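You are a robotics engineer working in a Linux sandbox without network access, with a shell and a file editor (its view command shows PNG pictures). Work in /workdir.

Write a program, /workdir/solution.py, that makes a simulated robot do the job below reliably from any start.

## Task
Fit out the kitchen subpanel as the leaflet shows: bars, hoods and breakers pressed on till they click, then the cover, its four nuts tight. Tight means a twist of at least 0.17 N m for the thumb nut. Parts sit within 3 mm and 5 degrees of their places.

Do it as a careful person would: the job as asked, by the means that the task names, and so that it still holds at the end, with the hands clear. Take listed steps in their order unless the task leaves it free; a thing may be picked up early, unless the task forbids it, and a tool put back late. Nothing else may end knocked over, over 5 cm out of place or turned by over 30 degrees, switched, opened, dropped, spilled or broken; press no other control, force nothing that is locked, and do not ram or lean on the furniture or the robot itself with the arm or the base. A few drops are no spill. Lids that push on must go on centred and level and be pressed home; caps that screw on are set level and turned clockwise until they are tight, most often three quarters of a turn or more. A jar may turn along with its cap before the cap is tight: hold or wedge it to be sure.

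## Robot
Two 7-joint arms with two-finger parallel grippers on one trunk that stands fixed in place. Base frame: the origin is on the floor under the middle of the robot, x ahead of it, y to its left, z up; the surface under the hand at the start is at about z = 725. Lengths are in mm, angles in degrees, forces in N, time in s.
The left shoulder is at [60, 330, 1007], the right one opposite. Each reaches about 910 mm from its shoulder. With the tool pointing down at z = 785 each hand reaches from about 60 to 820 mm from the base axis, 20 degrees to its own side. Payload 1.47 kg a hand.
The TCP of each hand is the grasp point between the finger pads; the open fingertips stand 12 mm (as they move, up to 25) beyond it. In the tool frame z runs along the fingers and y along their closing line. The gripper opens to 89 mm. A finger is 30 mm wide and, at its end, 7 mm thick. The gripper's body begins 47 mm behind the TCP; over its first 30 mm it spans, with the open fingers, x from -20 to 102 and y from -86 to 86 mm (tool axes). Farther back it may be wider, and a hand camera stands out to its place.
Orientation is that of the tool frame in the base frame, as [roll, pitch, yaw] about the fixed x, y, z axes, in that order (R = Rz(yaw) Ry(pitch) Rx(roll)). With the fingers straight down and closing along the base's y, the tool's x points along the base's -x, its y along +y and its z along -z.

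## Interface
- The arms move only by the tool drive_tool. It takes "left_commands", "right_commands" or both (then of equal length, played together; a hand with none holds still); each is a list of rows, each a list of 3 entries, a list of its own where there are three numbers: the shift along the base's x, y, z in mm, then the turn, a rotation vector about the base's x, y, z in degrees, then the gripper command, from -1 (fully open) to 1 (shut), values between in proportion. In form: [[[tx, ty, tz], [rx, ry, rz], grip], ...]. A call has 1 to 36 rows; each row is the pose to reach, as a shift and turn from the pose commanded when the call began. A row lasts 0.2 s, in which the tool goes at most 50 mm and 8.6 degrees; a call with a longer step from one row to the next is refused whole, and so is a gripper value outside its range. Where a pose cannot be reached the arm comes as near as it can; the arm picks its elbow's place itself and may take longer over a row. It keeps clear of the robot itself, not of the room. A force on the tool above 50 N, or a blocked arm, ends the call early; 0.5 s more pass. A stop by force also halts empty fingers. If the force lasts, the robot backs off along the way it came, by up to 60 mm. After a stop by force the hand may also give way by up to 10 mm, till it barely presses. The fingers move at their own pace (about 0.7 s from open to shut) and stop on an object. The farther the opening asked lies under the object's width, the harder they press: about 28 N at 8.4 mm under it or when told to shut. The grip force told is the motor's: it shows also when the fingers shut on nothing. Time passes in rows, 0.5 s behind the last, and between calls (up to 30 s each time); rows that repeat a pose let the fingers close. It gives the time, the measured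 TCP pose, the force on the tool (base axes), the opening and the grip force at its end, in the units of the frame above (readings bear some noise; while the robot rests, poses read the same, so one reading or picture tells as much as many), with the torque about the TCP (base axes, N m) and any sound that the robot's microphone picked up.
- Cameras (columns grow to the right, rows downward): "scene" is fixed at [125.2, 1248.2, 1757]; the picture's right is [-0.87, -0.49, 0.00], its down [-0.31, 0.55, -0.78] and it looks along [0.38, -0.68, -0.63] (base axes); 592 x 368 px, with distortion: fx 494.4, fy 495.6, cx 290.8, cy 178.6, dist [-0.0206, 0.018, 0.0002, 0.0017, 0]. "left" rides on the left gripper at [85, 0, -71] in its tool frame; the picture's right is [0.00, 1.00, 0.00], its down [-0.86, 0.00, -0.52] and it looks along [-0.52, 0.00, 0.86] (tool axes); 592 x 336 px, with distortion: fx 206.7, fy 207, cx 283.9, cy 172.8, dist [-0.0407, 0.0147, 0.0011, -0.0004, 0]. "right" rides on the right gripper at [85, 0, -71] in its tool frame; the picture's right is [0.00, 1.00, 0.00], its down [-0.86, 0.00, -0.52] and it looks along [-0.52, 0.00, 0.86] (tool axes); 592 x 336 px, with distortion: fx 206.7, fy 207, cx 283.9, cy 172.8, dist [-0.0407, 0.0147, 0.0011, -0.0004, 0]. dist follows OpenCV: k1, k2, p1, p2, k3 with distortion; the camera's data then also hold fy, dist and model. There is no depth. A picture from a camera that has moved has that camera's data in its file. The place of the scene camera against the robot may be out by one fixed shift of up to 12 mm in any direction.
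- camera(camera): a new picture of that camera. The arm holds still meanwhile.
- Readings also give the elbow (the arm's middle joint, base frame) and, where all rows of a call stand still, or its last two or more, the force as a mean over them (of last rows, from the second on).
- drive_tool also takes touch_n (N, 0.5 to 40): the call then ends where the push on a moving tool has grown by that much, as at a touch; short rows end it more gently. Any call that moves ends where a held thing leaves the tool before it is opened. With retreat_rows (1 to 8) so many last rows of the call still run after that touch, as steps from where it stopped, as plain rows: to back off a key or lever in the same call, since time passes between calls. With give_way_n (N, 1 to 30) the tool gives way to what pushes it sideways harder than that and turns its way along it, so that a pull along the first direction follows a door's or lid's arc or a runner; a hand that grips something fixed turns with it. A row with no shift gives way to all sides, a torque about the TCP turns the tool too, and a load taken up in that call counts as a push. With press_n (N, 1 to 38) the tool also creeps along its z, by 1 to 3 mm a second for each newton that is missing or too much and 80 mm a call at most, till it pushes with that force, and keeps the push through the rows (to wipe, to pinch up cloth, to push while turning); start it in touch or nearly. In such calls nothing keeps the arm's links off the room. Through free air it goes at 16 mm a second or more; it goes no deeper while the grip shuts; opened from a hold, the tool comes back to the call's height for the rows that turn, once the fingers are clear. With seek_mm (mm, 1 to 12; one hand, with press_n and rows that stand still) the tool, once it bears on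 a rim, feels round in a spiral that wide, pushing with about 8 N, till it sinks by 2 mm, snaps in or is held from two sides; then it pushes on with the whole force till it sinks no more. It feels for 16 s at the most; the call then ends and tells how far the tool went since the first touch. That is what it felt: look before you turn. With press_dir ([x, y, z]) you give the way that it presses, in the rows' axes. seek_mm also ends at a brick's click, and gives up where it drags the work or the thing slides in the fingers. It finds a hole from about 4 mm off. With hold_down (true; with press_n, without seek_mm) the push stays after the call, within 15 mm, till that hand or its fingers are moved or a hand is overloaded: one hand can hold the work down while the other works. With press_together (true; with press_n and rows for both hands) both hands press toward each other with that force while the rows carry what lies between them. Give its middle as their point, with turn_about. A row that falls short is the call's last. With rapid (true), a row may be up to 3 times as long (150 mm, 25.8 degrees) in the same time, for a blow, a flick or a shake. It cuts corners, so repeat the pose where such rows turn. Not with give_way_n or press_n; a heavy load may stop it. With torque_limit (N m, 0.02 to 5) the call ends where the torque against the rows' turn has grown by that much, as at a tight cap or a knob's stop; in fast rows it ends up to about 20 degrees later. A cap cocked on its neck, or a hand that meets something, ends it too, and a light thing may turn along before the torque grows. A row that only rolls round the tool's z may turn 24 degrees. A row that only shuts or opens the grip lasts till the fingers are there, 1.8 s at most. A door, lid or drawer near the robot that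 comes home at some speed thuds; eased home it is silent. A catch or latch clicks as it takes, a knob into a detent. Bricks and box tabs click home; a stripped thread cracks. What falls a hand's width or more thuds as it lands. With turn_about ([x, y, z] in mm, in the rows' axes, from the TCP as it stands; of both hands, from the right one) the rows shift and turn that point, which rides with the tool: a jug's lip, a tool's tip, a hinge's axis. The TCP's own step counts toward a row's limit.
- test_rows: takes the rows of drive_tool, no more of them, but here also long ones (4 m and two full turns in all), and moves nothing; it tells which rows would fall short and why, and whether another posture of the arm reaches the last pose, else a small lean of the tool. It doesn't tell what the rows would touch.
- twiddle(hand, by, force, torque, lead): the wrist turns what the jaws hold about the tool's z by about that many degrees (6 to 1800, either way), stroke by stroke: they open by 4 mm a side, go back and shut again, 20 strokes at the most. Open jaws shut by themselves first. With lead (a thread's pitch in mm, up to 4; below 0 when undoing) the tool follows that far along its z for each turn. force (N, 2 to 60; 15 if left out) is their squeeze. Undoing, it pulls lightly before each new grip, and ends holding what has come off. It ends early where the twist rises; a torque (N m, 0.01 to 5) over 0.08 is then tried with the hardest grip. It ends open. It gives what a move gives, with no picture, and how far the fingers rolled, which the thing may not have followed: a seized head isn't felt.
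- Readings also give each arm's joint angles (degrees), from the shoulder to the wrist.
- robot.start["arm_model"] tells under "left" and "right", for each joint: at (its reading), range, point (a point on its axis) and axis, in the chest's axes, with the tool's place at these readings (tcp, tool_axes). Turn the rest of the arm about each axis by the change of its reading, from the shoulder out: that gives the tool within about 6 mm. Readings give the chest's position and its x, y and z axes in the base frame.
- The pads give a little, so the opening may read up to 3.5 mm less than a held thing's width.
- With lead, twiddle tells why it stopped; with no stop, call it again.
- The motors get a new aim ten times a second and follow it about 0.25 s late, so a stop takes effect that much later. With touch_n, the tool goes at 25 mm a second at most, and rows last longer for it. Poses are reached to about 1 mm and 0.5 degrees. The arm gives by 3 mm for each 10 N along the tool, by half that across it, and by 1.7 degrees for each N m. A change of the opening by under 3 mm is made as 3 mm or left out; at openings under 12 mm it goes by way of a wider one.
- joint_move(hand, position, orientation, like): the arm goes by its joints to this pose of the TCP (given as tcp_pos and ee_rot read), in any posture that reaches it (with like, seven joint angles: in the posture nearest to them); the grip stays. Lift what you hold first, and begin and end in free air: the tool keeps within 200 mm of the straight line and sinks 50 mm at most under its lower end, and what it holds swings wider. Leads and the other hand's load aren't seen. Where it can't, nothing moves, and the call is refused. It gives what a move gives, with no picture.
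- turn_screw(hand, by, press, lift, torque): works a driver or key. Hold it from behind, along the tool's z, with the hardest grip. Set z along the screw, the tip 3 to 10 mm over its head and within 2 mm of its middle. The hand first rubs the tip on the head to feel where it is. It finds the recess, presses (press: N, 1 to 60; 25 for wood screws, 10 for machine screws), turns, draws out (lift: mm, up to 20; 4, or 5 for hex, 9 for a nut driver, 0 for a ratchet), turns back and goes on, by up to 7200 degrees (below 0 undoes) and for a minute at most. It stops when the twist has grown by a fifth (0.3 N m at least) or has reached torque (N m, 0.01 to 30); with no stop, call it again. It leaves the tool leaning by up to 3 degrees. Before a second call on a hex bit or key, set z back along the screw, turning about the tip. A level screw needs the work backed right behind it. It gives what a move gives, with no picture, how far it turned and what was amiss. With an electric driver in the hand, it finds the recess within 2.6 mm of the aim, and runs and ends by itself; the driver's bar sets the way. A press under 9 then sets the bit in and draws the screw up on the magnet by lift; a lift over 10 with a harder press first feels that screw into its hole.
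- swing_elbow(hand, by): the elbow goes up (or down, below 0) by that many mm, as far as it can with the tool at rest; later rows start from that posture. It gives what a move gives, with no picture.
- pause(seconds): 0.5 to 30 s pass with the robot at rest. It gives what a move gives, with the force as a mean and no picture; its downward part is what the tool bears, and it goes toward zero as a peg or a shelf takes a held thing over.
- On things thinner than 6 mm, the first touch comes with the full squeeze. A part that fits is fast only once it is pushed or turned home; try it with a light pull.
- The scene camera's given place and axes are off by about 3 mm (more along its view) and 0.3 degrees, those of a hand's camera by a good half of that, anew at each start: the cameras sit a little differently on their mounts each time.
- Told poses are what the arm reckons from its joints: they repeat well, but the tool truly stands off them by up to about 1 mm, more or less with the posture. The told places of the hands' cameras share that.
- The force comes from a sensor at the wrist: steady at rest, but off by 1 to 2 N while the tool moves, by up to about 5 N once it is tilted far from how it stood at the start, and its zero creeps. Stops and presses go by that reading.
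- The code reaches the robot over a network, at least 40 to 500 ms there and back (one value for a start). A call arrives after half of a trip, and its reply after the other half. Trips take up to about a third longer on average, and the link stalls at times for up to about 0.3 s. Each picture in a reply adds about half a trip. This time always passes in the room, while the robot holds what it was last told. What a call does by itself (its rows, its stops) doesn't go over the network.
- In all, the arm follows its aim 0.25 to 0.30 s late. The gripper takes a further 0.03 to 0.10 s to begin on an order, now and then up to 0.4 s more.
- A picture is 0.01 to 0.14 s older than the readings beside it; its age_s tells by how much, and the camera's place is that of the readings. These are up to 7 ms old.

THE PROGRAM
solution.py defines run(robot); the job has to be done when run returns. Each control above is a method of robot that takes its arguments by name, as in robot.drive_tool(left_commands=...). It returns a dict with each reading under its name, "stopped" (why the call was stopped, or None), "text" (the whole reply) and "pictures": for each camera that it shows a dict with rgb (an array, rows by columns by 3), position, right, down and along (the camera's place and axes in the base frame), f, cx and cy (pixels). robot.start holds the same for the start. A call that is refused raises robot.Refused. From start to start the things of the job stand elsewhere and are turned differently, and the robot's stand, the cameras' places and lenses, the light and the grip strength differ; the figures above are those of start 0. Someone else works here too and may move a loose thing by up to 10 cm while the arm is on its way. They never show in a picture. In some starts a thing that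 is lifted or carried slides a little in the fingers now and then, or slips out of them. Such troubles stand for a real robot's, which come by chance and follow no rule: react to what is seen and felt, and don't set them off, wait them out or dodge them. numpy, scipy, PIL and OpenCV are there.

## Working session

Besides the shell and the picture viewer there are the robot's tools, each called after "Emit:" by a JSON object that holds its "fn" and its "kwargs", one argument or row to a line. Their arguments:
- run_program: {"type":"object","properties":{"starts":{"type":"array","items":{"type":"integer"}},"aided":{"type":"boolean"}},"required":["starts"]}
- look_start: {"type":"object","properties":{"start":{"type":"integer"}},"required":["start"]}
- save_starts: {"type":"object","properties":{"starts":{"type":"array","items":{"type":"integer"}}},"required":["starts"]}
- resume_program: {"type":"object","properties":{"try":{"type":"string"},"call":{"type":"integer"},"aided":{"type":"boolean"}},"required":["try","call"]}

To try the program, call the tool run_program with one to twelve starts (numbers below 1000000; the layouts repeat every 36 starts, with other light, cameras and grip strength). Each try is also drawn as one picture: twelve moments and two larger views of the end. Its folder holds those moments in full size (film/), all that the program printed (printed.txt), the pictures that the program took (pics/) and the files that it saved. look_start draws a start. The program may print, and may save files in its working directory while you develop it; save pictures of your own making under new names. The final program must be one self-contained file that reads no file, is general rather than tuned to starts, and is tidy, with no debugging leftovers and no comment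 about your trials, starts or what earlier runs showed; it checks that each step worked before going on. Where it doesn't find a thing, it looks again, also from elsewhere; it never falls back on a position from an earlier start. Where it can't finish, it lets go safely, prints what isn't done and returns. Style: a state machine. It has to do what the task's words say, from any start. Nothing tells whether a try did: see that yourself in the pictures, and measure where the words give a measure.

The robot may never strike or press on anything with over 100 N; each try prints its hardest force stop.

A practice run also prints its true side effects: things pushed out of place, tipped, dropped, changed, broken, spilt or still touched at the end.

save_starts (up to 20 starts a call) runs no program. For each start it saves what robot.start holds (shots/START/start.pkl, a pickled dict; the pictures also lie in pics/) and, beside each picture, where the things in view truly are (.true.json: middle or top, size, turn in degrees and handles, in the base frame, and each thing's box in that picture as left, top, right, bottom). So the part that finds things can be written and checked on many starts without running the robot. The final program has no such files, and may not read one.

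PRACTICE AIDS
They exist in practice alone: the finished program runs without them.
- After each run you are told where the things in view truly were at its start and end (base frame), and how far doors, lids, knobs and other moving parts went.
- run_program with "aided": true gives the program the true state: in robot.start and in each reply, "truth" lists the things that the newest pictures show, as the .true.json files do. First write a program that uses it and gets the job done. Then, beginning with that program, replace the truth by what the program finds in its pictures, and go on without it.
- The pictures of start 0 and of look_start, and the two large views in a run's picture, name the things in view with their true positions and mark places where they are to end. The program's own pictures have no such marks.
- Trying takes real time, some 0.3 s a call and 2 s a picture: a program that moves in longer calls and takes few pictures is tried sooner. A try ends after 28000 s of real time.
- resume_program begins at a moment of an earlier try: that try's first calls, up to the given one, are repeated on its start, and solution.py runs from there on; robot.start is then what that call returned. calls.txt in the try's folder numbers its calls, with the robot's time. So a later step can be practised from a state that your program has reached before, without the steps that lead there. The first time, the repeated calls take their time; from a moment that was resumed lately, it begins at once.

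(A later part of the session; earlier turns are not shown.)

```bash
cd /workdir; ls -R runs | head -30; python3 -c "
import json
for c in ['scene','left','right']:
    print(c)
    for t in json.load(open(f'shots/7/pics/000_{c}.true.json'))['things']: print('  ',t)
"
```

```text
runs:
003_start7

runs/003_start7:
pics

runs/003_start7/pics:
000_left.json
000_left.png
000_right.json
000_right.png
000_scene.json
000_scene.png
scene
   {'name': 'subpanel enclosure', 'centre': [663.0, 324.0, 764.0], 'size': [320.0, 210.0, 78.0], 'yaw': -84.0, 'tilt': 0, 'foot_top_z': [725.0, 802.0], 'box': [202, 130, 337, 243]}
   {'name': 'panel cover', 'centre': [594.0, 646.0, 739.0], 'size': [320.0, 210.0, 28.0], 'yaw': 1.0, 'tilt': 0, 'foot_top_z': [725.0, 753.0], 'box': [117, 218, 290, 359]}
   {'name': 'neutral bar', 'centre': [463.0, 88.0, 734.0], 'size': [100.0, 18.0, 22.0], 'yaw': -91.0, 'tilt': 90, 'foot_top_z': [725.0, 743.0], 'box': [369, 160, 394, 184]}
   {'name': 'ground bar', 'centre': [438.0, 343.0, 734.0], 'size': [72.0, 18.0, 22.0], 'yaw': 94.0, 'tilt': 90, 'foot_top_z': [725.0, 743.0], 'box': [329, 218, 351, 243]}
   {'name': 'lug hood', 'centre': [473.0, 438.0, 734.0], 'size': [23.0, 23.0, 19.0], 'yaw': 58.0, 'tilt': 0, 'foot_top_z': [725.0, 744.0], 'box': [298, 238, 312, 253]}
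   {'name': 'lug hood', 'centre': [422.0, -9.0, 734.0], 'size': [23.0, 23.0, 19.0], 'yaw': -91.0, 'tilt': 0, 'foot_top_z': [725.0, 744.0], 'box': [405, 155, 417, 167]}
   {'name': 'double breaker', 'centre': [478.0, -208.0, 750.0], 'size': [50.0, 76.0, 67.0], 'yaw': -53.0, 'tilt': 90, 'foot_top_z': [725.0, 775.0], 'box': [408, 109, 438, 135]}
   {'name': 'ground fault breaker', 'centre': [574.0, 42.0, 737.0], 'size': [25.0, 76.0, 67.0], 'yaw': -51.0, 'tilt': 90, 'foot_top_z': [725.0, 750.0], 'box': [341, 140, 371, 162]}
   {'name': 'single breaker', 'centre': [675.0, -91.0, 737.0], 'size': [25.0, 76.0, 67.0], 'yaw': 126.0, 'tilt': 90, 'foot_top_z': [725.0, 750.0], 'box': [340, 108, 367, 127]}
   {'name': 'single breaker', 'centre': [846.0, 33.0, 737.0], 'size': [25.0, 76.0, 67.0], 'yaw': -128.0, 'tilt': 90, 'foot_top_z': [725.0, 750.0], 'box': [274, 106, 298, 126]}
   {'name': 'ground fault breaker', 'centre': [737.0, 108.0, 737.0], 'size': [25.0, 76.0, 67.0], 'yaw': 137.0, 'tilt': 90, 'foot_top_z': [725.0, 750.0], 'box': [288, 128, 316, 144]}
   {'name': 'single breaker', 'centre': [460.0, -101.0, 737.0], 'size': [25.0, 76.0, 67.0], 'yaw': 172.0, 'tilt': 90, 'foot_top_z': [725.0, 750.0], 'box': [397, 130, 427, 150]}
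   {'name': 'single breaker', 'centre': [574.0, -37.0, 737.0], 'size': [25.0, 76.0, 67.0], 'yaw': -174.0, 'tilt': 90, 'foot_top_z': [725.0, 750.0], 'box': [354, 125, 383, 146]}
   {'name': 'thumb nut', 'centre': [500.0, 381.0, 733.0], 'size': [25.0, 25.0, 16.0], 'yaw': -44.0, 'tilt': 0, 'foot_top_z': [725.0, 741.0], 'box': [305, 221, 315, 231]}
   {'name': 'thumb nut', 'centre': [442.0, 273.0, 733.0], 'size': [25.0, 25.0, 16.0], 'yaw': 140.0, 'tilt': 0, 'foot_top_z': [725.0, 741.0], 'box': [349, 207, 359, 217]}
   {'name': 'thumb nut', 'centre': [510.0, 176.0, 733.0], 'size': [25.0, 25.0, 16.0], 'yaw': -176.0, 'tilt': 0, 'foot_top_z': [725.0, 741.0], 'box': [346, 177, 356, 185]}
left
   {'name': 'subpanel enclosure', 'centre': [663.0, 324.0, 764.0], 'size': [320.0, 210.0, 78.0], 'yaw': -84.0, 'tilt': 0, 'foot_top_z': [725.0, 802.0], 'box': [167, 132, 347, 242]}
   {'name': 'panel cover', 'centre': [594.0, 646.0, 739.0], 'size': [320.0, 210.0, 28.0], 'yaw': 1.0, 'tilt': 0, 'foot_top_z': [725.0, 753.0], 'box': [355, 71, 507, 215]}
   {'name': 'neutral bar', 'centre': [463.0, 88.0, 734.0], 'size': [100.0, 18.0, 22.0], 'yaw': -91.0, 'tilt': 90, 'foot_top_z': [725.0, 743.0], 'box': [95, 83, 158, 101]}
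   {'name': 'ground bar', 'centre': [438.0, 343.0, 734.0], 'size': [72.0, 18.0, 22.0], 'yaw': 94.0, 'tilt': 90, 'foot_top_z': [725.0, 743.0], 'box': [248, 65, 293, 84]}
   {'name': 'lug hood', 'centre': [473.0, 438.0, 734.0], 'size': [23.0, 23.0, 19.0], 'yaw': 58.0, 'tilt': 0, 'foot_top_z': [725.0, 744.0], 'box': [316, 86, 336, 107]}
   {'name': 'lug hood', 'centre': [422.0, -9.0, 734.0], 'size': [23.0, 23.0, 19.0], 'yaw': -91.0, 'tilt': 0, 'foot_top_z': [725.0, 744.0], 'box': [42, 58, 75, 75]}
   {'name': 'double breaker', 'centre': [478.0, -208.0, 750.0], 'size': [50.0, 76.0, 67.0], 'yaw': -53.0, 'tilt': 90, 'foot_top_z': [725.0, 775.0], 'box': [-32, 79, 4, 127]}
   {'name': 'ground fault breaker', 'centre': [574.0, 42.0, 737.0], 'size': [25.0, 76.0, 67.0], 'yaw': -51.0, 'tilt': 90, 'foot_top_z': [725.0, 750.0], 'box': [103, 128, 151, 170]}
   {'name': 'single breaker', 'centre': [675.0, -91.0, 737.0], 'size': [25.0, 76.0, 67.0], 'yaw': 126.0, 'tilt': 90, 'foot_top_z': [725.0, 750.0], 'box': [57, 174, 104, 208]}
   {'name': 'single breaker', 'centre': [846.0, 33.0, 737.0], 'size': [25.0, 76.0, 67.0], 'yaw': -128.0, 'tilt': 90, 'foot_top_z': [725.0, 750.0], 'box': [145, 231, 169, 256]}
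   {'name': 'ground fault breaker', 'centre': [737.0, 108.0, 737.0], 'size': [25.0, 76.0, 67.0], 'yaw': 137.0, 'tilt': 90, 'foot_top_z': [725.0, 750.0], 'box': [154, 196, 187, 229]}
   {'name': 'single breaker', 'centre': [460.0, -101.0, 737.0], 'size': [25.0, 76.0, 67.0], 'yaw': 172.0, 'tilt': 90, 'foot_top_z': [725.0, 750.0], 'box': [-28, 67, 50, 122]}
   {'name': 'single breaker', 'centre': [574.0, -37.0, 737.0], 'size': [25.0, 76.0, 67.0], 'yaw': -174.0, 'tilt': 90, 'foot_top_z': [725.0, 750.0], 'box': [60, 133, 111, 173]}
   {'name': 'thumb nut', 'centre': [500.0, 381.0, 733.0], 'size': [25.0, 25.0, 16.0], 'yaw': -44.0, 'tilt': 0, 'foot_top_z': [725.0, 741.0], 'box': [286, 104, 300, 119]}
   {'name': 'thumb nut', 'centre': [442.0, 273.0, 733.0], 'size': [25.0, 25.0, 16.0], 'yaw': 140.0, 'tilt': 0, 'foot_top_z': [725.0, 741.0], 'box': [222, 69, 238, 86]}
   {'name': 'thumb nut', 'centre': [510.0, 176.0, 733.0], 'size': [25.0, 25.0, 16.0], 'yaw': -176.0, 'tilt': 0, 'foot_top_z': [725.0, 741.0], 'box': [174, 110, 190, 125]}
right
   {'name': 'subpanel enclosure', 'centre': [663.0, 324.0, 764.0], 'size': [320.0, 210.0, 78.0], 'yaw': -84.0, 'tilt': 0, 'foot_top_z': [725.0, 802.0], 'box': [368, 145, 568, 246]}
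   {'name': 'panel cover', 'centre': [594.0, 646.0, 739.0], 'size': [320.0, 210.0, 28.0], 'yaw': 1.0, 'tilt': 0, 'foot_top_z': [725.0, 753.0], 'box': [523, 104, 598, 222]}
   {'name': 'neutral bar', 'centre': [463.0, 88.0, 734.0], 'size': [100.0, 18.0, 22.0], 'yaw': -91.0, 'tilt': 90, 'foot_top_z': [725.0, 743.0], 'box': [327, 98, 385, 115]}
   {'name': 'ground bar', 'centre': [438.0, 343.0, 734.0], 'size': [72.0, 18.0, 22.0], 'yaw': 94.0, 'tilt': 90, 'foot_top_z': [725.0, 743.0], 'box': [475, 84, 529, 102]}
   {'name': 'lug hood', 'centre': [473.0, 438.0, 734.0], 'size': [23.0, 23.0, 19.0], 'yaw': 58.0, 'tilt': 0, 'foot_top_z': [725.0, 744.0], 'box': [525, 103, 557, 123]}
   {'name': 'lug hood', 'centre': [422.0, -9.0, 734.0], 'size': [23.0, 23.0, 19.0], 'yaw': -91.0, 'tilt': 0, 'foot_top_z': [725.0, 744.0], 'box': [296, 74, 311, 90]}
   {'name': 'double breaker', 'centre': [478.0, -208.0, 750.0], 'size': [50.0, 76.0, 67.0], 'yaw': -53.0, 'tilt': 90, 'foot_top_z': [725.0, 775.0], 'box': [166, 91, 218, 143]}
   {'name': 'ground fault breaker', 'centre': [574.0, 42.0, 737.0], 'size': [25.0, 76.0, 67.0], 'yaw': -51.0, 'tilt': 90, 'foot_top_z': [725.0, 750.0], 'box': [308, 140, 343, 181]}
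   {'name': 'single breaker', 'centre': [675.0, -91.0, 737.0], 'size': [25.0, 76.0, 67.0], 'yaw': 126.0, 'tilt': 90, 'foot_top_z': [725.0, 750.0], 'box': [246, 184, 278, 217]}
   {'name': 'single breaker', 'centre': [846.0, 33.0, 737.0], 'size': [25.0, 76.0, 67.0], 'yaw': -128.0, 'tilt': 90, 'foot_top_z': [725.0, 750.0], 'box': [297, 238, 329, 263]}
   {'name': 'ground fault breaker', 'centre': [737.0, 108.0, 737.0], 'size': [25.0, 76.0, 67.0], 'yaw': 137.0, 'tilt': 90, 'foot_top_z': [725.0, 750.0], 'box': [328, 204, 359, 237]}
   {'name': 'single breaker', 'centre': [460.0, -101.0, 737.0], 'size': [25.0, 76.0, 67.0], 'yaw': 172.0, 'tilt': 90, 'foot_top_z': [725.0, 750.0], 'box': [221, 84, 272, 134]}
   {'name': 'single breaker', 'centre': [574.0, -37.0, 737.0], 'size': [25.0, 76.0, 67.0], 'yaw': -174.0, 'tilt': 90, 'foot_top_z': [725.0, 750.0], 'box': [262, 145, 306, 183]}
   {'name': 'thumb nut', 'centre': [500.0, 381.0, 733.0], 'size': [25.0, 25.0, 16.0], 'yaw': -44.0, 'tilt': 0, 'foot_top_z': [725.0, 741.0], 'box': [494, 120, 512, 134]}
   {'name': 'thumb nut', 'centre': [442.0, 273.0, 733.0], 'size': [25.0, 25.0, 16.0], 'yaw': 140.0, 'tilt': 0, 'foot_top_z': [725.0, 741.0], 'box': [452, 88, 470, 103]}
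   {'name': 'thumb nut', 'centre': [510.0, 176.0, 733.0], 'size': [25.0, 25.0, 16.0], 'yaw': -176.0, 'tilt': 0, 'foot_top_z': [725.0, 741.0], 'box': [390, 124, 405, 139]}
```

View /workdir/runs/003_start7/pics/000_scene.png

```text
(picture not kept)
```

```bash
cd /workdir; mkdir -p dev; cat > dev/base.py <<'EOF'
import numpy as np, pickle, time
from scipy.spatial.transform import Rotation as Rot

def Rx(a): return Rot.from_euler('x', a, degrees=True).as_matrix()
def Ry(a): return Rot.from_euler('y', a, degrees=True).as_matrix()
def Rz(a): return Rot.from_euler('z', a, degrees=True).as_matrix()
DOWN = np.diag([-1., 1., -1.])
CAM_P = np.array([85., 0, -71.])
def rpy(e): return Rot.from_euler('xyz', e, degrees=True).as_matrix()

class Rig:
    def __init__(s, robot):
        s.r = robot; s.last = robot.start
        s.grip = {'left': -1., 'right': -1.}
        s.shots = []
    def pose(s, h):
        return np.array(s.last[h + '_tcp_pos'], float), rpy(s.last[h + '_ee_rot'])
    def keep(s, r):
        s.last = {**s.last, **r}; return r
    def move(s, h, p=None, R=None, grip=None, step=40., turn=7., hold=0, **kw):
        p0, R0 = s.pose(h)
        p = p0 if p is None else np.array(p, float); R = R0 if R is None else R
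        if grip is not None: s.grip[h] = grip
        rv = Rot.from_matrix(R @ R0.T).as_rotvec(degrees=True); d = p - p0
        n = int(max(1, np.ceil(np.linalg.norm(d) / step), np.ceil(np.linalg.norm(rv) / turn)))
        if n + hold > 36:
            s.move(h, p0 + d / 2, Rot.from_rotvec(rv / 2, degrees=True).as_matrix() @ R0, None, step, turn, **kw)
            return s.move(h, p, R, None, step, turn, hold, **kw)
        rows = [[(d * min(1, k / n)).tolist(), (rv * min(1, k / n)).tolist(), s.grip[h]] for k in range(1, n + 1 + hold)]
        r = s.keep(s.r.drive_tool(**{h + '_commands': rows}, **kw))
        p1, R1 = s.pose(h)
        print('move', h, np.round(p, 1), 'err', np.round(p1 - p, 1), round(np.degrees(Rot.from_matrix(R1 @ R.T).magnitude()), 1), r['stopped'], 'F', r[h + '_contact_force'], 'open', r[h + '_opening'], list(r.get('pictures', {})), 'q', r[h + '_joint angles'])
        return r
    def cam(s, c, tag=''):
        r = s.keep(s.r.camera(camera=c))
        p = dict(r['pictures'][c]); p['tag'] = tag; p['cam'] = c; p['truth'] = r.get('truth')
        p['read'] = {k: v for k, v in s.last.items() if k not in ('pictures', 'truth', 'arm_model')}
        s.shots.append(p); return p
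    def save(s):
        pickle.dump(s.shots, open('shots.pkl', 'wb'))
    def cam_at(s, h, c, R, **kw):
        return s.move(h, np.array(c, float) - R @ CAM_P, R, **kw)
EOF
cat > dev/e1.py <<'EOF'
def run(robot):
    g = Rig(robot)
    print(robot.start['truth'])
    e = [t for t in robot.start['truth'] if 'encl' in t['name']][0]
    ex, ey, _ = e['centre']
    R = Ry(-33) @ DOWN
    r = g.cam_at('left', [ex - 20, ey, 1000], R); print(r['text']); g.cam('left', 'leaf')
    for dy in (-80, 80):
        g.cam_at('left', [ex + 50, ey + dy, 970], R); g.cam('left', 'leaf')
    R = Ry(31) @ DOWN
    g.move('left', [ex - 100, ey, 1000], R)
    g.cam_at('left', [ex, ey, 1000], R); g.cam('left', 'top')
    g.cam('scene')
    g.save()
EOF
cat dev/base.py dev/e1.py > solution.py
```

```text
(no output)
```

Emit:
{"fn": "run_program", "kwargs": {
  "starts": [7],
  "aided": true
}}

```text
start 7: the program ran to its end; ended at 11 s after 10 calls; force stops 0; side effects: none; picture: runs/004_start7/film.png
truly, at the start (base frame, mm): subpanel enclosure middle [663.0, 324.0, 764.0], turned -84.0 degrees; panel cover middle [594.0, 646.0, 739.0], turned 1.0 degrees; neutral bar middle [463.0, 88.0, 734.0], turned -91.0 degrees; ground bar middle [438.0, 343.0, 734.0], turned 94.0 degrees; lug hood middle [473.0, 438.0, 734.0], turned 58.0 degrees; lug hood middle [422.0, -9.0, 734.0], turned -91.0 degrees; double breaker middle [478.0, -208.0, 750.0], turned -53.0 degrees; ground fault breaker middle [574.0, 42.0, 737.0], turned -51.0 degrees; single breaker middle [675.0, -91.0, 737.0], turned 126.0 degrees; single breaker middle [846.0, 33.0, 737.0], turned -128.0 degrees; ground fault breaker middle [737.0, 108.0, 737.0], turned 137.0 degrees; single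 breaker middle [460.0, -101.0, 737.0], turned 172.0 degrees; single breaker middle [574.0, -37.0, 737.0], turned -174.0 degrees; thumb nut middle [500.0, 381.0, 733.0], turned -44.0 degrees; thumb nut middle [442.0, 273.0, 733.0], turned 140.0 degrees; thumb nut middle [510.0, 176.0, 733.0], turned -176.0 degrees
truly, at the end (base frame, mm): subpanel enclosure middle [663.0, 324.0, 764.0], turned -84.0 degrees; panel cover middle [594.0, 646.0, 739.0], turned 1.0 degrees; neutral bar middle [463.0, 88.0, 734.0], turned -91.0 degrees; ground bar middle [438.0, 343.0, 734.0], turned 94.0 degrees; lug hood middle [473.0, 438.0, 734.0], turned 58.0 degrees; lug hood middle [422.0, -9.0, 734.0], turned -91.0 degrees; double breaker middle [478.0, -208.0, 750.0], turned -53.0 degrees; ground fault breaker middle [574.0, 42.0, 737.0], turned -51.0 degrees; single breaker middle [675.0, -91.0, 737.0], turned 126.0 degrees; single breaker middle [846.0, 33.0, 737.0], turned -128.0 degrees; ground fault breaker middle [737.0, 108.0, 737.0], turned 137.0 degrees; single breaker middle [460.0, -101.0, 737.0], turned 172.0 degrees; single breaker middle [574.0, -37.0, 737.0], turned -174.0 degrees; thumb nut middle [500.0, 381.0, 733.0], turned -44.0 degrees; thumb nut middle [442.0, 273.0, 733.0], turned 140.0 degrees; thumb nut middle [510.0, 176.0, 733.0], turned -176.0 degrees
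oot_top_z': [725.0, 750.0]}, {'name': 'single breaker', 'centre': [846.0, 33.0, 737.0], 'size': [25.0, 76.0, 67.0], 'yaw': -128.0, 'tilt': 90, 'foot_top_z': [725.0, 750.0]}, {'name': 'ground fault breaker', 'centre': [737.0, 108.0, 737.0], 'size': [25.0, 76.0, 67.0], 'yaw': 137.0, 'tilt': 90, 'foot_top_z': [725.0, 750.0]}, {'name': 'single breaker', 'centre': [460.0, -101.0, 737.0], 'size': [25.0, 76.0, 67.0], 'yaw': 172.0, 'tilt': 90, 'foot_top_z': [725.0, 750.0]}, {'name': 'single breaker', 'centre': [574.0, -37.0, 737.0], 'size': [25.0, 76.0, 67.0], 'yaw': -174.0, 'tilt': 90, 'foot_top_z': [725.0, 750.0]}, {'name': 'thumb nut', 'centre': [500.0, 381.0, 733.0], 'size': [25.0, 25.0, 16.0], 'yaw': -44.0, 'tilt': 0, 'foot_top_z': [725.0, 741.0]}, {'name': 'thumb nut', 'centre': [442.0, 273.0, 733.0], 'size': [25.0, 25.0, 16.0], 'yaw': 140.0, 'tilt': 0, 'foot_top_z': [725.0, 741.0]}, {'name': 'thumb nut', 'centre': [510.0, 176.0, 733.0], 'size': [25.0, 25.0, 16.0], 'yaw': -176.0, 'tilt': 0, 'foot_top_z': [725.0, 741.0]}]
move left [753.  324.  986.7] err [-0.3  0.6  0.2] 0.5 None F [0.7, -0.5, 0.3] open 88.8 [] q [-130.7, -39.1, 117.6, 93.8, 54.1, 40.4, 148.6]
t: 2.1
left_tcp_pos: [752.7, 324.6, 986.9]
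left_ee_rot: [-179.7, 32.6, -179.9]
left_contact_force: [0.7, -0.5, 0.3]
left_ft_torque: [0.07, 0.09, 0.02]
left_opening: 88.8
left_finger_force: 0.1
left_joint angles: [-130.7, -39.1, 117.6, 93.8, 54.1, 40.4, 148.6]
left_elbow: [227.8, 206.0, 1218.9]
right_tcp_pos: [460.3, -43.0, 1044.5]
right_ee_rot: [179.9, 0.0, -179.9]
right_contact_force: [0.0, 0.0, 0.1]
right_ft_torque: [0.0, -0.01, 0.0]
right_opening: 88.8
right_finger_force: 0.1
right_joint angles: [23.8, 2.5, 12.1, 101.3, -0.5, 76.2, -144.1]
right_elbow: [114.1, -294.2, 1296.8]
left joints allow a turn about the tool's z of: [350.0, -30.0]
chest position: [0.0, 0.3, 1006.9]
chest axes: [[1.0, 0.0, 0.0], [0.0, 1.0, -0.0001], [0.0, 0.0001, 1.0]]
move left [823.  244.  956.7] err [-0.4 -0.9 -0.8] 0.2 None F [1.1, -0.8, 0.3] open 88.8 [] q [-137.4, -54.9, 122.1, 72.4, 56.1, 44.1, 160.9]
move left [823.  404.  956.7] err [0.5 0.8 0.7] 0.4 None F [0.7, -0.4, 0.5] open 88.8 [] q [-153.6, -51.7, 127.3, 72.4, 59.5, 45.4, 144.7]
move left [ 563.  324. 1000.] err [0.5 0.2 0.8] 0.1 None F [-1.2, 1.4, 0.3] open 88.8 [] q [-150.3, -48.1, 121.9, 57.9, 29.6, 120.9, 161.0]
move left [699.3 324.  895.4] err [-87.1  -0.2  65.5] 0.2 None F [-1.0, 0.4, -0.5] open 88.8 [] q [-171.5, -65.9, 130.9, 20.1, 39.9, 131.1, 171.0]
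```

```bash
cd /workdir; ls -R runs/004_start7; cat runs/004_start7/calls.txt; cat > dev/sheet.py <<'EOF'
import sys,cv2,numpy as np,pickle
def sheet(ims,cols,scale=1,rot=False):
    ims=[cv2.resize(cv2.rotate(i,cv2.ROTATE_180) if rot else i,None,fx=scale,fy=scale,interpolation=cv2.INTER_CUBIC) for i in ims]
    h=max(i.shape[0] for i in ims); w=max(i.shape[1] for i in ims)
    rows=(len(ims)+cols-1)//cols
    o=np.zeros((rows*h,cols*w,3),np.uint8)
    for k,i in enumerate(ims): o[k//cols*h:k//cols*h+i.shape[0],k%cols*w:k%cols*w+i.shape[1]]=i
    return o
if __name__=='__main__':
    out,cols,scale,rot=sys.argv[1],int(sys.argv[2]),float(sys.argv[3]),int(sys.argv[4])
    ims=[]
    for f in sys.argv[5:]:
        ims.append(cv2.imread(f))
    cv2.imwrite(out,sheet(ims,cols,scale,rot))
EOF
python3 dev/sheet.py v/a.png 1 3 1 runs/004_start7/pics/*_left.png; python3 dev/sheet.py v/a.png 2 1.6 1 runs/004_start7/pics/*_left.png
```

```text
runs/004_start7:
calls.txt
film
film.png
pics
printed.txt
shots.pkl
solution.py

runs/004_start7/film:
00_0s.png
01_0s.png
02_6s.png
03_6s.png
04_6s.png
05_6s.png
06_10s.png
07_10s.png
08_10s.png
09_10s.png
10_11s.png
11_11s.png

runs/004_start7/pics:
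000_left.json
000_left.png
000_right.json
000_right.png
000_scene.json
000_scene.png
002_left.json
002_left.png
004_left.json
004_left.png
007_left.json
007_left.png
010_left.json
010_left.png
011_scene.json
011_scene.png
1 2.1 s drive_tool
2 2.2 s camera
3 3.7 s drive_tool
4 3.9 s camera
5 5.8 s drive_tool
6 6.0 s camera
7 8.7 s drive_tool
8 10.1 s drive_tool
9 10.2 s camera
10 10.4 s camera
```

View /workdir/v/a.png

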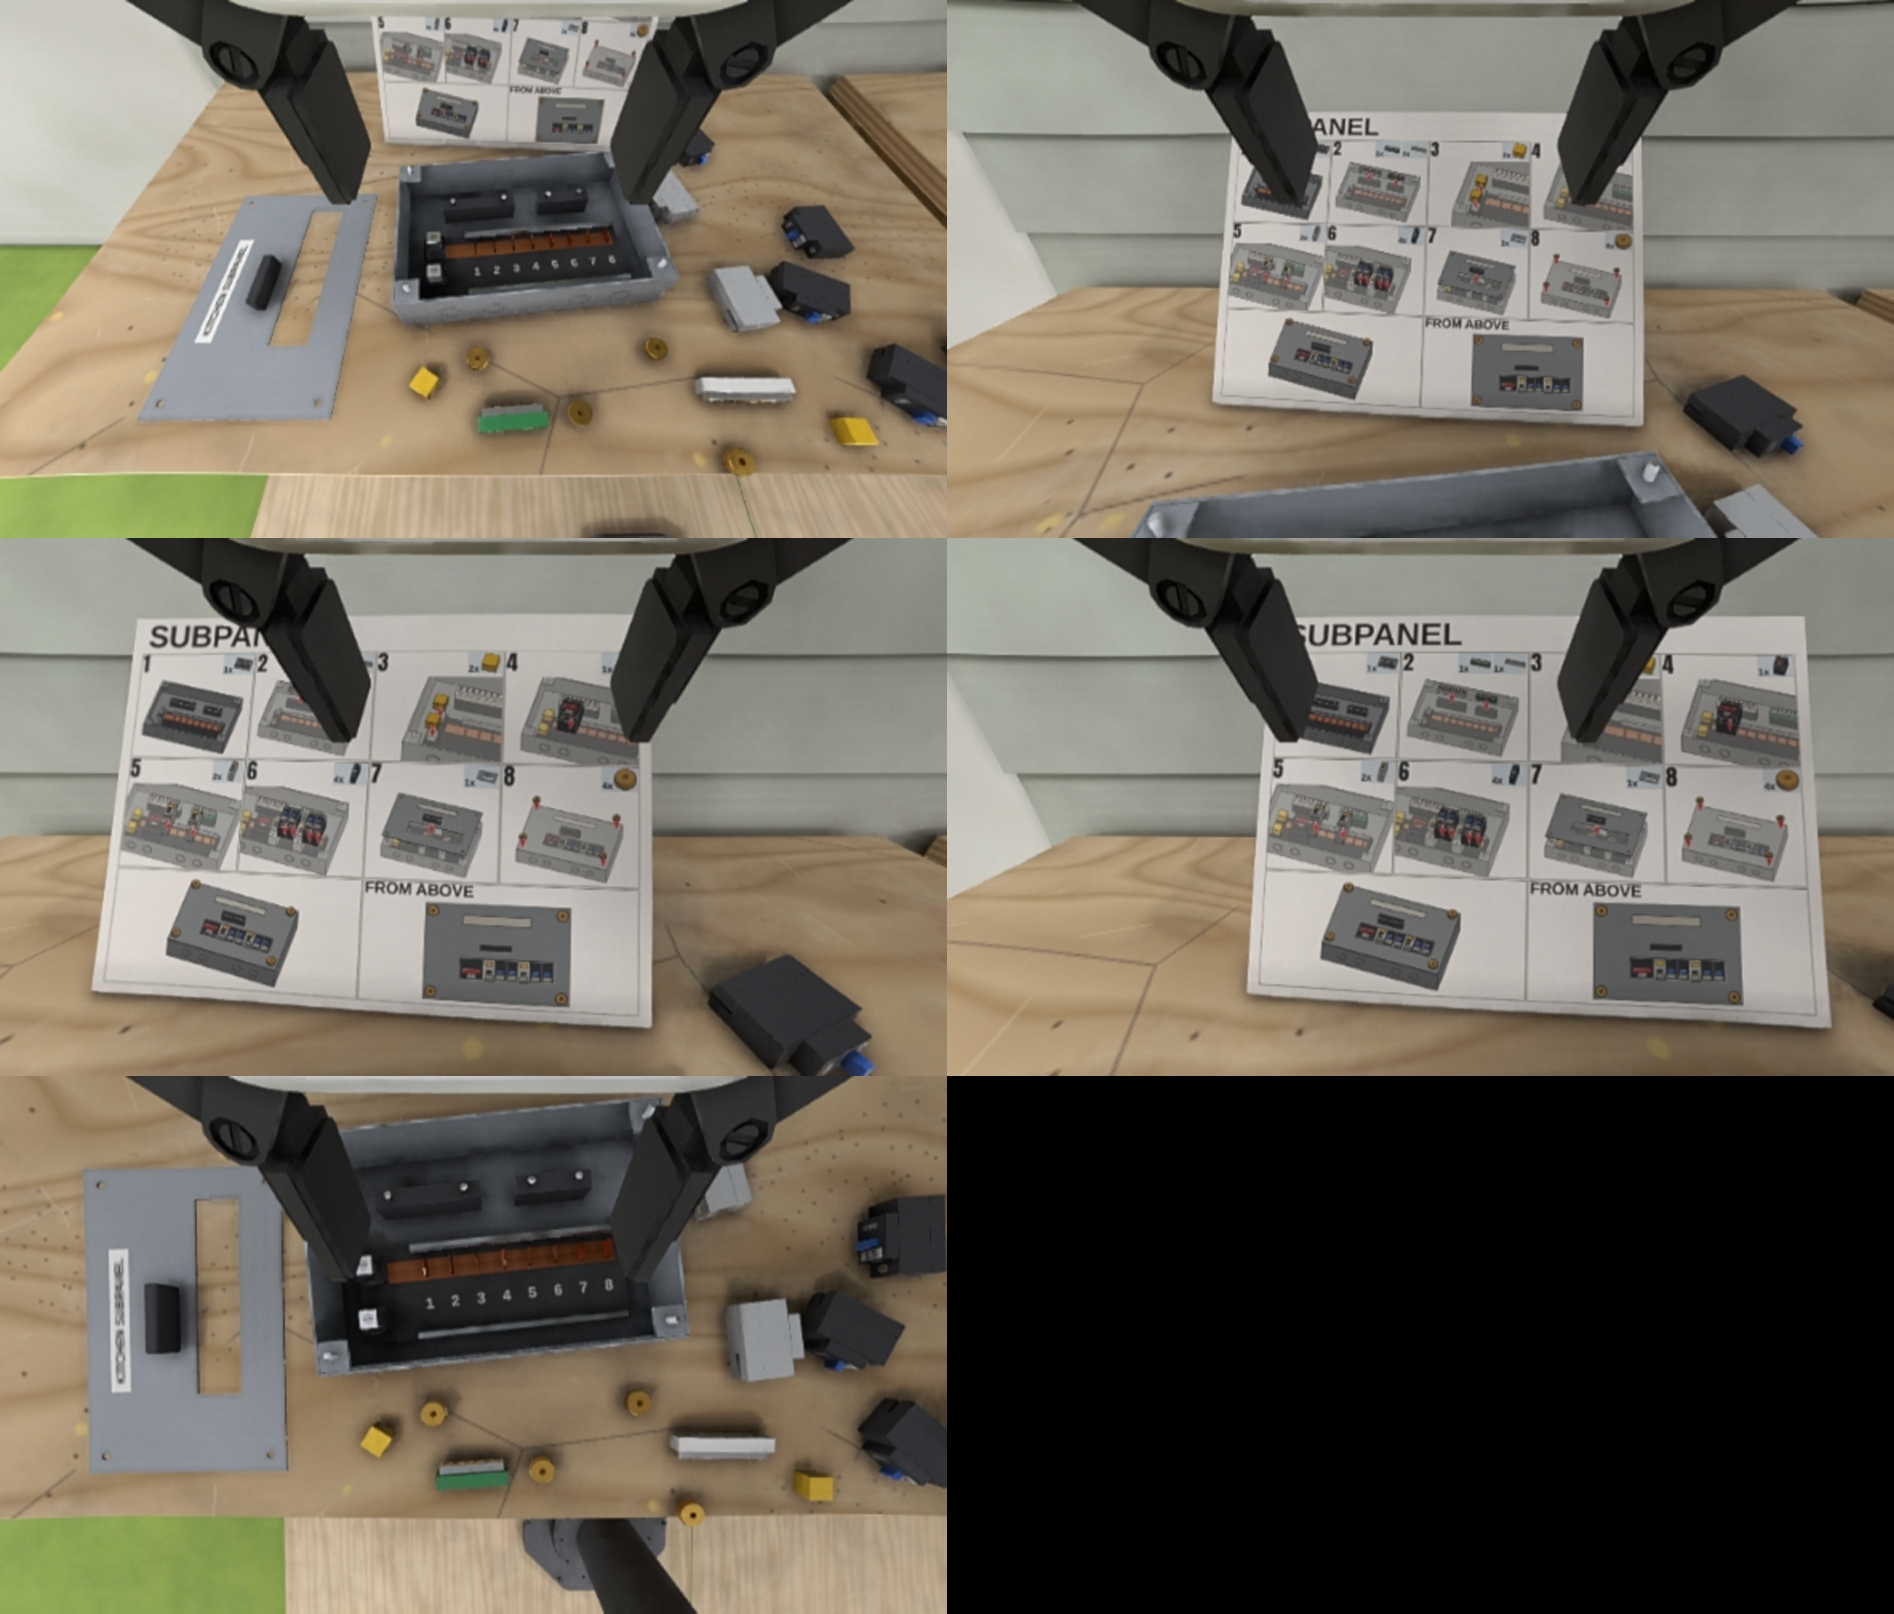

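View /workdir/runs/004_start7/film.png

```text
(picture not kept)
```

```bash
cd /workdir; cat > dev/kin.py <<'EOF'
import numpy as np
from scipy.spatial.transform import Rotation as Rot
def axis_rot(a, t):
    K = np.array([[0, -a[2], a[1]], [a[2], 0, -a[0]], [-a[1], a[0], 0]])
    return np.eye(3) + np.sin(t) * K + (1 - np.cos(t)) * K @ K
class Kin:
    def __init__(s, m, chest_p, chest_R):
        C = np.array(chest_R, float).T
        s.at = np.array(m['at']); s.lim = np.array(m['range'])
        s.P = np.array(m['point']) @ C.T + chest_p
        s.A = np.array(m['axis']) @ C.T; s.A /= np.linalg.norm(s.A, axis=1)[:, None]
        s.tcp = C @ np.array(m['tcp']) + chest_p
        s.R = Rot.from_matrix(C @ np.array(m['tool_axes']).T).as_matrix()
    def fk(s, q):
        R = np.eye(3); t = np.zeros(3); P = []; A = []
        for i in range(7):
            p = R @ s.P[i] + t; a = R @ s.A[i]
            P.append(p); A.append(a)
            Q = axis_rot(a, np.radians(q[i] - s.at[i]))
            R = Q @ R; t = Q @ (t - p) + p
        return R @ s.tcp + t, R @ s.R, np.array(P), np.array(A)
EOF
python3 -c "
import sys; sys.path.insert(0,'dev')
from kin import *
import pickle
np.set_printoptions(precision=2,suppress=True,linewidth=150)
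for s in (0,7,12):
  d=pickle.load(open(f'shots/{s}/start.pkl','rb'))
  for h in ('left','right'):
    k=Kin(d['arm_model'][h],d['chest position'],d['chest axes'])
    p,R,P,A=k.fk(np.zeros(7))
    print(s,h,p,R.ravel());
    if s==0: print(np.c_[P,A])
d=pickle.load(open(f'shots/7/start.pkl','rb'))
k=Kin(d['arm_model']['left'],d['chest position'],d['chest axes'])
print(k.fk([-130.7, -39.1, 117.6, 93.8, 54.1, 40.4, 148.6])[:2])
print(k.fk([-171.5, -65.9, 130.9, 20.1, 39.9, 131.1, 171.0])[:2])
for s in range(36):
  d=pickle.load(open(f'shots/{s}/start.pkl','rb'))
  print(s,d['chest position'],d['left_tcp_pos'],d['left_joint angles'],d['right_tcp_pos'],d['right_joint angles'],d['pictures']['left']['f'],d['pictures']['right']['f'])
"

```

```text
0 left [ -40.82  330.19 1889.1 ] [-1. -0. -0.  0. -1.  0. -0.  0.  1.]
[[  60.13  329.98 1006.9     0.      0.     -1.  ]
 [  60.13  329.98 1006.9     0.      1.      0.  ]
 [  60.16  329.99 1299.89    0.     -0.     -1.  ]
 [ 112.69  329.97 1299.88    0.      1.     -0.  ]
 [  35.23  330.07 1642.32   -0.     -0.     -1.  ]
 [  35.23  330.07 1642.32    0.      1.     -0.  ]
 [ -40.79  330.12 1739.3     0.     -0.     -1.  ]]
0 right [ -41.22 -329.95 1889.14] [-1. -0.  0.  0. -1.  0.  0.  0.  1.]
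[[  59.87 -330.02 1006.9     0.      0.      1.  ]
 [  59.87 -330.02 1006.9     0.      1.      0.  ]
 [  59.88 -330.03 1299.94   -0.     -0.      1.  ]
 [ 112.32 -330.02 1299.89    0.      1.     -0.  ]
 [  34.83 -330.06 1642.42    0.      0.      1.  ]
 [  34.83 -330.06 1642.42    0.      1.     -0.  ]
 [ -41.2  -329.96 1739.34    0.      0.      1.  ]]
7 left [ -40.73  330.34 1889.09] [-1. -0.  0.  0. -1.  0.  0.  0.  1.]
7 right [ -41.2  -329.87 1889.16] [-1. -0. -0.  0. -1.  0. -0.  0.  1.]
12 left [ -40.89  329.9  1889.5 ] [-1. -0. -0.  0. -1. -0. -0. -0.  1.]
12 right [ -41.38 -330.11 1889.45] [-1. -0. -0.  0. -1. -0. -0. -0.  1.]
(array([752.9 , 324.62, 987.1 ]), array([[-0.84,  0.  ,  0.54],
       [-0.  ,  1.  , -0.  ],
       [-0.54, -0.  , -0.84]]))
(array([612.46, 324.02, 960.32]), array([[-0.86,  0.  , -0.52],
       [ 0.  ,  1.  , -0.  ],
       [ 0.52, -0.  , -0.86]]))
0 [-0.0, -0.0, 1006.9] [393.8, 244.0, 1087.9] [86.2, -46.2, -46.0, 119.5, -31.4, 95.4, -132.8] [448.9, -113.0, 1026.6] [33.5, -6.4, -4.1, 114.2, -0.5, 72.2, -150.4] 206.7 206.7
1 [-0.0, 0.1, 1007.1] [454.2, 298.0, 1062.4] [67.8, -28.8, -49.9, 117.2, -21.8, 82.7, -155.5] [448.4, -113.4, 1044.3] [35.4, -6.8, -5.9, 111.6, -0.7, 75.1, -150.2] 206.7 206.7
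2 [-0.0, -0.0, 1006.9] [405.4, 223.5, 1043.0] [37.1, -24.1, -16.4, 126.8, -6.8, 76.4, -156.4] [415.0, -205.1, 1076.6] [79.9, -31.8, -45.5, 117.8, -22.2, 86.1, -139.3] 206.7 206.7
3 [0.1, -0.1, 1007.2] [449.9, 108.9, 1034.5] [32.3, -6.0, -2.6, 112.4, -0.3, 73.6, -150.3] [412.0, -210.3, 1070.8] [79.3, -33.2, -45.3, 119.4, -23.0, 85.7, -139.1] 206.7 206.7
4 [0.2, 0.2, 1007.2] [449.1, 112.0, 1008.2] [32.0, -5.9, -2.6, 116.7, -0.3, 69.2, -150.5] [489.7, -327.8, 978.2] [81.8, -30.5, -70.3, 122.1, -30.2, 71.8, -155.2] 206.7 206.7
5 [0.1, -0.0, 1007.1] [431.8, 166.6, 1041.2] [39.7, -14.7, -14.1, 119.5, -3.7, 74.8, -153.1] [418.6, -197.1, 1031.1] [80.3, -30.8, -48.3, 124.1, -23.0, 78.5, -138.8] 206.7 206.7
6 [0.1, -0.0, 1007.0] [436.3, 154.9, 1068.4] [40.0, -12.9, -13.3, 113.5, -3.0, 79.1, -152.4] [566.1, -276.6, 989.3] [115.6, -38.8, -89.7, 102.9, -39.5, 80.0, -146.0] 206.7 206.7
7 [0.0, 0.2, 1006.9] [487.2, 365.8, 1038.7] [-84.4, -29.9, 64.6, 114.1, 27.1, 81.0, 152.3] [460.3, -43.0, 1044.4] [23.8, 2.6, 12.1, 101.2, -0.5, 76.2, -144.1] 206.7 206.7
8 [0.1, -0.0, 1006.9] [466.5, 292.4, 1037.9] [72.2, -27.4, -55.0, 118.6, -22.6, 78.8, -154.9] [427.6, -176.7, 1077.7] [83.5, -26.1, -48.2, 114.1, -19.3, 84.3, -139.6] 206.7 206.7
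9 [0.0, 0.0, 1006.9] [426.5, 178.4, 1016.6] [39.0, -16.2, -14.7, 124.8, -4.3, 70.9, -153.9] [476.1, -200.7, 994.9] [106.5, -40.1, -71.4, 117.9, -38.4, 79.9, -131.7] 206.7 206.7
10 [-0.2, 0.0, 1007.0] [421.7, 190.4, 1040.2] [38.8, -18.4, -15.3, 122.8, -5.0, 75.1, -154.4] [429.6, -174.5, 1054.0] [84.0, -26.2, -49.7, 117.7, -20.0, 80.5, -139.0] 206.7 206.7
11 [-0.3, 0.0, 1006.8] [434.2, 315.7, 1024.2] [53.3, -28.7, -42.1, 127.0, -19.3, 75.9, -160.1] [453.6, -90.3, 1005.5] [25.7, -2.8, 5.5, 113.7, 0.3, 69.2, -148.8] 206.7 206.7
12 [-0.0, -0.1, 1007.1] [386.3, 66.3, 1079.8] [40.0, -11.5, -0.9, 110.7, -0.2, 80.8, -140.8] [434.1, -297.9, 1016.1] [67.0, -33.9, -49.9, 127.2, -25.9, 77.6, -151.6] 206.7 206.7
13 [-0.0, 0.1, 1007.0] [441.7, 138.0, 996.5] [40.0, -9.4, -12.5, 121.9, -2.2, 67.2, -151.5] [388.9, -251.1, 1061.8] [73.9, -41.9, -42.2, 125.8, -26.8, 88.0, -139.0] 206.7 206.7
14 [0.2, -0.0, 1006.8] [431.3, 314.7, 1058.4] [53.5, -29.3, -40.1, 122.0, -18.6, 81.7, -160.0] [537.5, -96.7, 981.1] [-1.6, 13.0, 30.6, 100.5, -7.0, 68.4, -149.0] 206.7 206.7
15 [-0.0, -0.0, 1006.9] [474.0, 246.6, 984.3] [89.1, -30.1, -66.6, 123.0, -28.9, 72.1, -144.8] [419.4, -195.7, 1023.9] [80.5, -30.5, -48.8, 125.1, -23.1, 77.2, -138.7] 206.7 206.7
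16 [-0.2, -0.0, 1007.0] [489.1, 213.4, 990.0] [103.2, -32.6, -74.1, 117.4, -32.5, 75.2, -139.0] [366.3, -138.9, 1086.7] [59.5, -24.7, -21.5, 119.3, -8.9, 83.9, -139.2] 206.7 206.7
17 [0.1, -0.1, 1006.9] [422.3, 249.1, 1005.5] [33.0, -21.4, -17.8, 130.8, -7.0, 70.0, -161.4] [538.4, -170.2, 980.4] [-52.8, 41.3, 91.8, 104.5, -42.0, 80.3, -131.7] 206.7 206.7
18 [0.0, -0.0, 1007.1] [418.9, 196.8, 1074.2] [38.1, -19.4, -14.7, 118.1, -4.9, 80.7, -155.0] [476.2, -214.4, 1003.4] [100.1, -34.8, -69.2, 118.2, -33.2, 77.8, -137.2] 206.7 206.7
19 [-0.2, -0.2, 1006.9] [434.7, 159.6, 1041.8] [40.0, -13.6, -13.8, 118.4, -3.4, 74.8, -152.6] [428.7, -175.0, 1060.9] [83.8, -26.3, -49.1, 116.7, -19.9, 81.6, -139.2] 206.7 206.7
20 [0.0, 0.2, 1007.1] [415.5, 335.4, 1044.8] [66.6, -42.9, -48.5, 125.5, -30.7, 86.6, -151.0] [449.8, -107.7, 1044.4] [28.7, -5.9, 0.9, 110.7, 0.1, 75.2, -150.4] 206.7 206.7
21 [0.0, -0.1, 1007.1] [443.3, 134.8, 1028.4] [43.5, -9.8, -15.3, 116.9, -2.8, 72.5, -151.0] [430.8, -169.9, 1025.5] [82.5, -24.3, -50.1, 121.6, -19.0, 75.3, -139.9] 206.7 206.7
22 [-0.1, -0.0, 1007.1] [472.9, 248.6, 995.6] [88.3, -30.5, -65.2, 121.8, -28.7, 74.1, -145.0] [442.3, -136.5, 1061.7] [56.2, -11.2, -26.4, 112.0, -5.1, 78.2, -148.8] 206.7 206.7
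23 [0.2, -0.0, 1007.1] [439.7, 142.9, 1054.0] [41.7, -11.3, -14.0, 114.4, -2.9, 76.5, -151.4] [549.2, -311.3, 1013.3] [105.0, -32.1, -85.8, 104.9, -32.6, 79.5, -153.5] 206.7 206.7
24 [-0.1, -0.1, 1007.0] [532.5, 324.6, 1025.9] [-83.0, 30.1, 99.9, 107.0, -30.1, 80.1, -156.0] [457.5, -67.8, 1005.4] [28.1, 0.0, 5.4, 110.6, 0.0, 69.5, -146.5] 206.7 206.7
25 [-0.0, 0.2, 1007.1] [424.3, 183.2, 1066.2] [38.9, -17.5, -14.4, 117.9, -4.3, 79.0, -154.1] [420.3, -194.1, 1027.8] [80.6, -30.2, -48.7, 124.3, -22.7, 77.6, -138.8] 206.7 206.7
26 [-0.1, -0.0, 1007.0] [383.0, 259.5, 1088.4] [50.7, -33.3, -27.5, 123.2, -14.6, 87.2, -152.1] [435.2, -157.7, 994.3] [83.3, -20.5, -52.2, 124.4, -17.2, 69.3, -140.9] 206.7 206.7
27 [-0.1, -0.1, 1007.0] [439.4, 145.6, 1014.6] [40.0, -11.0, -13.0, 120.6, -2.6, 70.2, -151.9] [435.6, -158.0, 1050.2] [85.9, -22.8, -51.3, 116.3, -18.0, 78.9, -139.5] 206.7 206.7
28 [0.1, -0.1, 1006.8] [494.2, 87.6, 1080.8] [14.2, 3.7, 15.6, 94.0, -1.1, 82.3, -150.0] [407.6, -219.4, 1078.2] [78.1, -34.5, -44.1, 119.2, -23.3, 87.4, -139.3] 206.7 206.7
29 [-0.0, -0.1, 1007.0] [426.7, 181.7, 1012.4] [38.7, -16.4, -14.9, 125.7, -4.4, 70.1, -153.9] [437.4, -152.1, 1046.3] [83.2, -20.1, -49.6, 116.2, -15.5, 77.6, -141.2] 206.7 206.7
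30 [-0.1, 0.0, 1007.1] [578.2, 229.8, 981.3] [-22.0, 12.9, 36.3, 101.4, -8.1, 68.4, -163.3] [433.0, -164.1, 1003.7] [82.9, -22.3, -51.6, 124.0, -18.3, 71.2, -140.3] 206.7 206.7
31 [0.2, 0.1, 1007.1] [430.5, 169.1, 1012.0] [39.2, -14.6, -14.2, 124.2, -3.8, 70.0, -153.3] [418.3, -196.9, 1015.7] [80.4, -30.7, -49.2, 126.4, -23.5, 76.1, -138.5] 206.7 206.7
32 [-0.0, -0.0, 1007.2] [448.2, 457.8, 987.2] [-57.1, -15.5, 35.6, 126.5, 9.6, 66.4, 153.5] [462.6, 14.4, 1031.1] [29.6, 10.3, 12.1, 94.0, -2.2, 75.9, -137.9] 206.7 206.7
33 [-0.0, -0.1, 1006.9] [440.7, 142.1, 999.4] [39.9, -10.1, -12.8, 122.2, -2.5, 67.6, -151.7] [423.9, -186.6, 1047.4] [82.6, -28.9, -48.9, 120.2, -21.8, 80.4, -138.6] 206.7 206.7
34 [0.1, 0.0, 1007.1] [381.3, 262.0, 1087.2] [51.0, -34.0, -27.8, 123.6, -15.1, 87.4, -151.9] [443.1, -133.6, 999.9] [53.0, -9.4, -24.3, 120.8, -4.2, 67.9, -149.4] 206.7 206.7
35 [0.1, 0.3, 1007.0] [440.6, 140.9, 1007.3] [40.1, -10.1, -12.7, 120.9, -2.4, 69.1, -151.7] [460.7, -286.1, 1003.6] [71.8, -27.6, -55.7, 124.5, -23.5, 73.3, -153.5] 206.7 206.7
```

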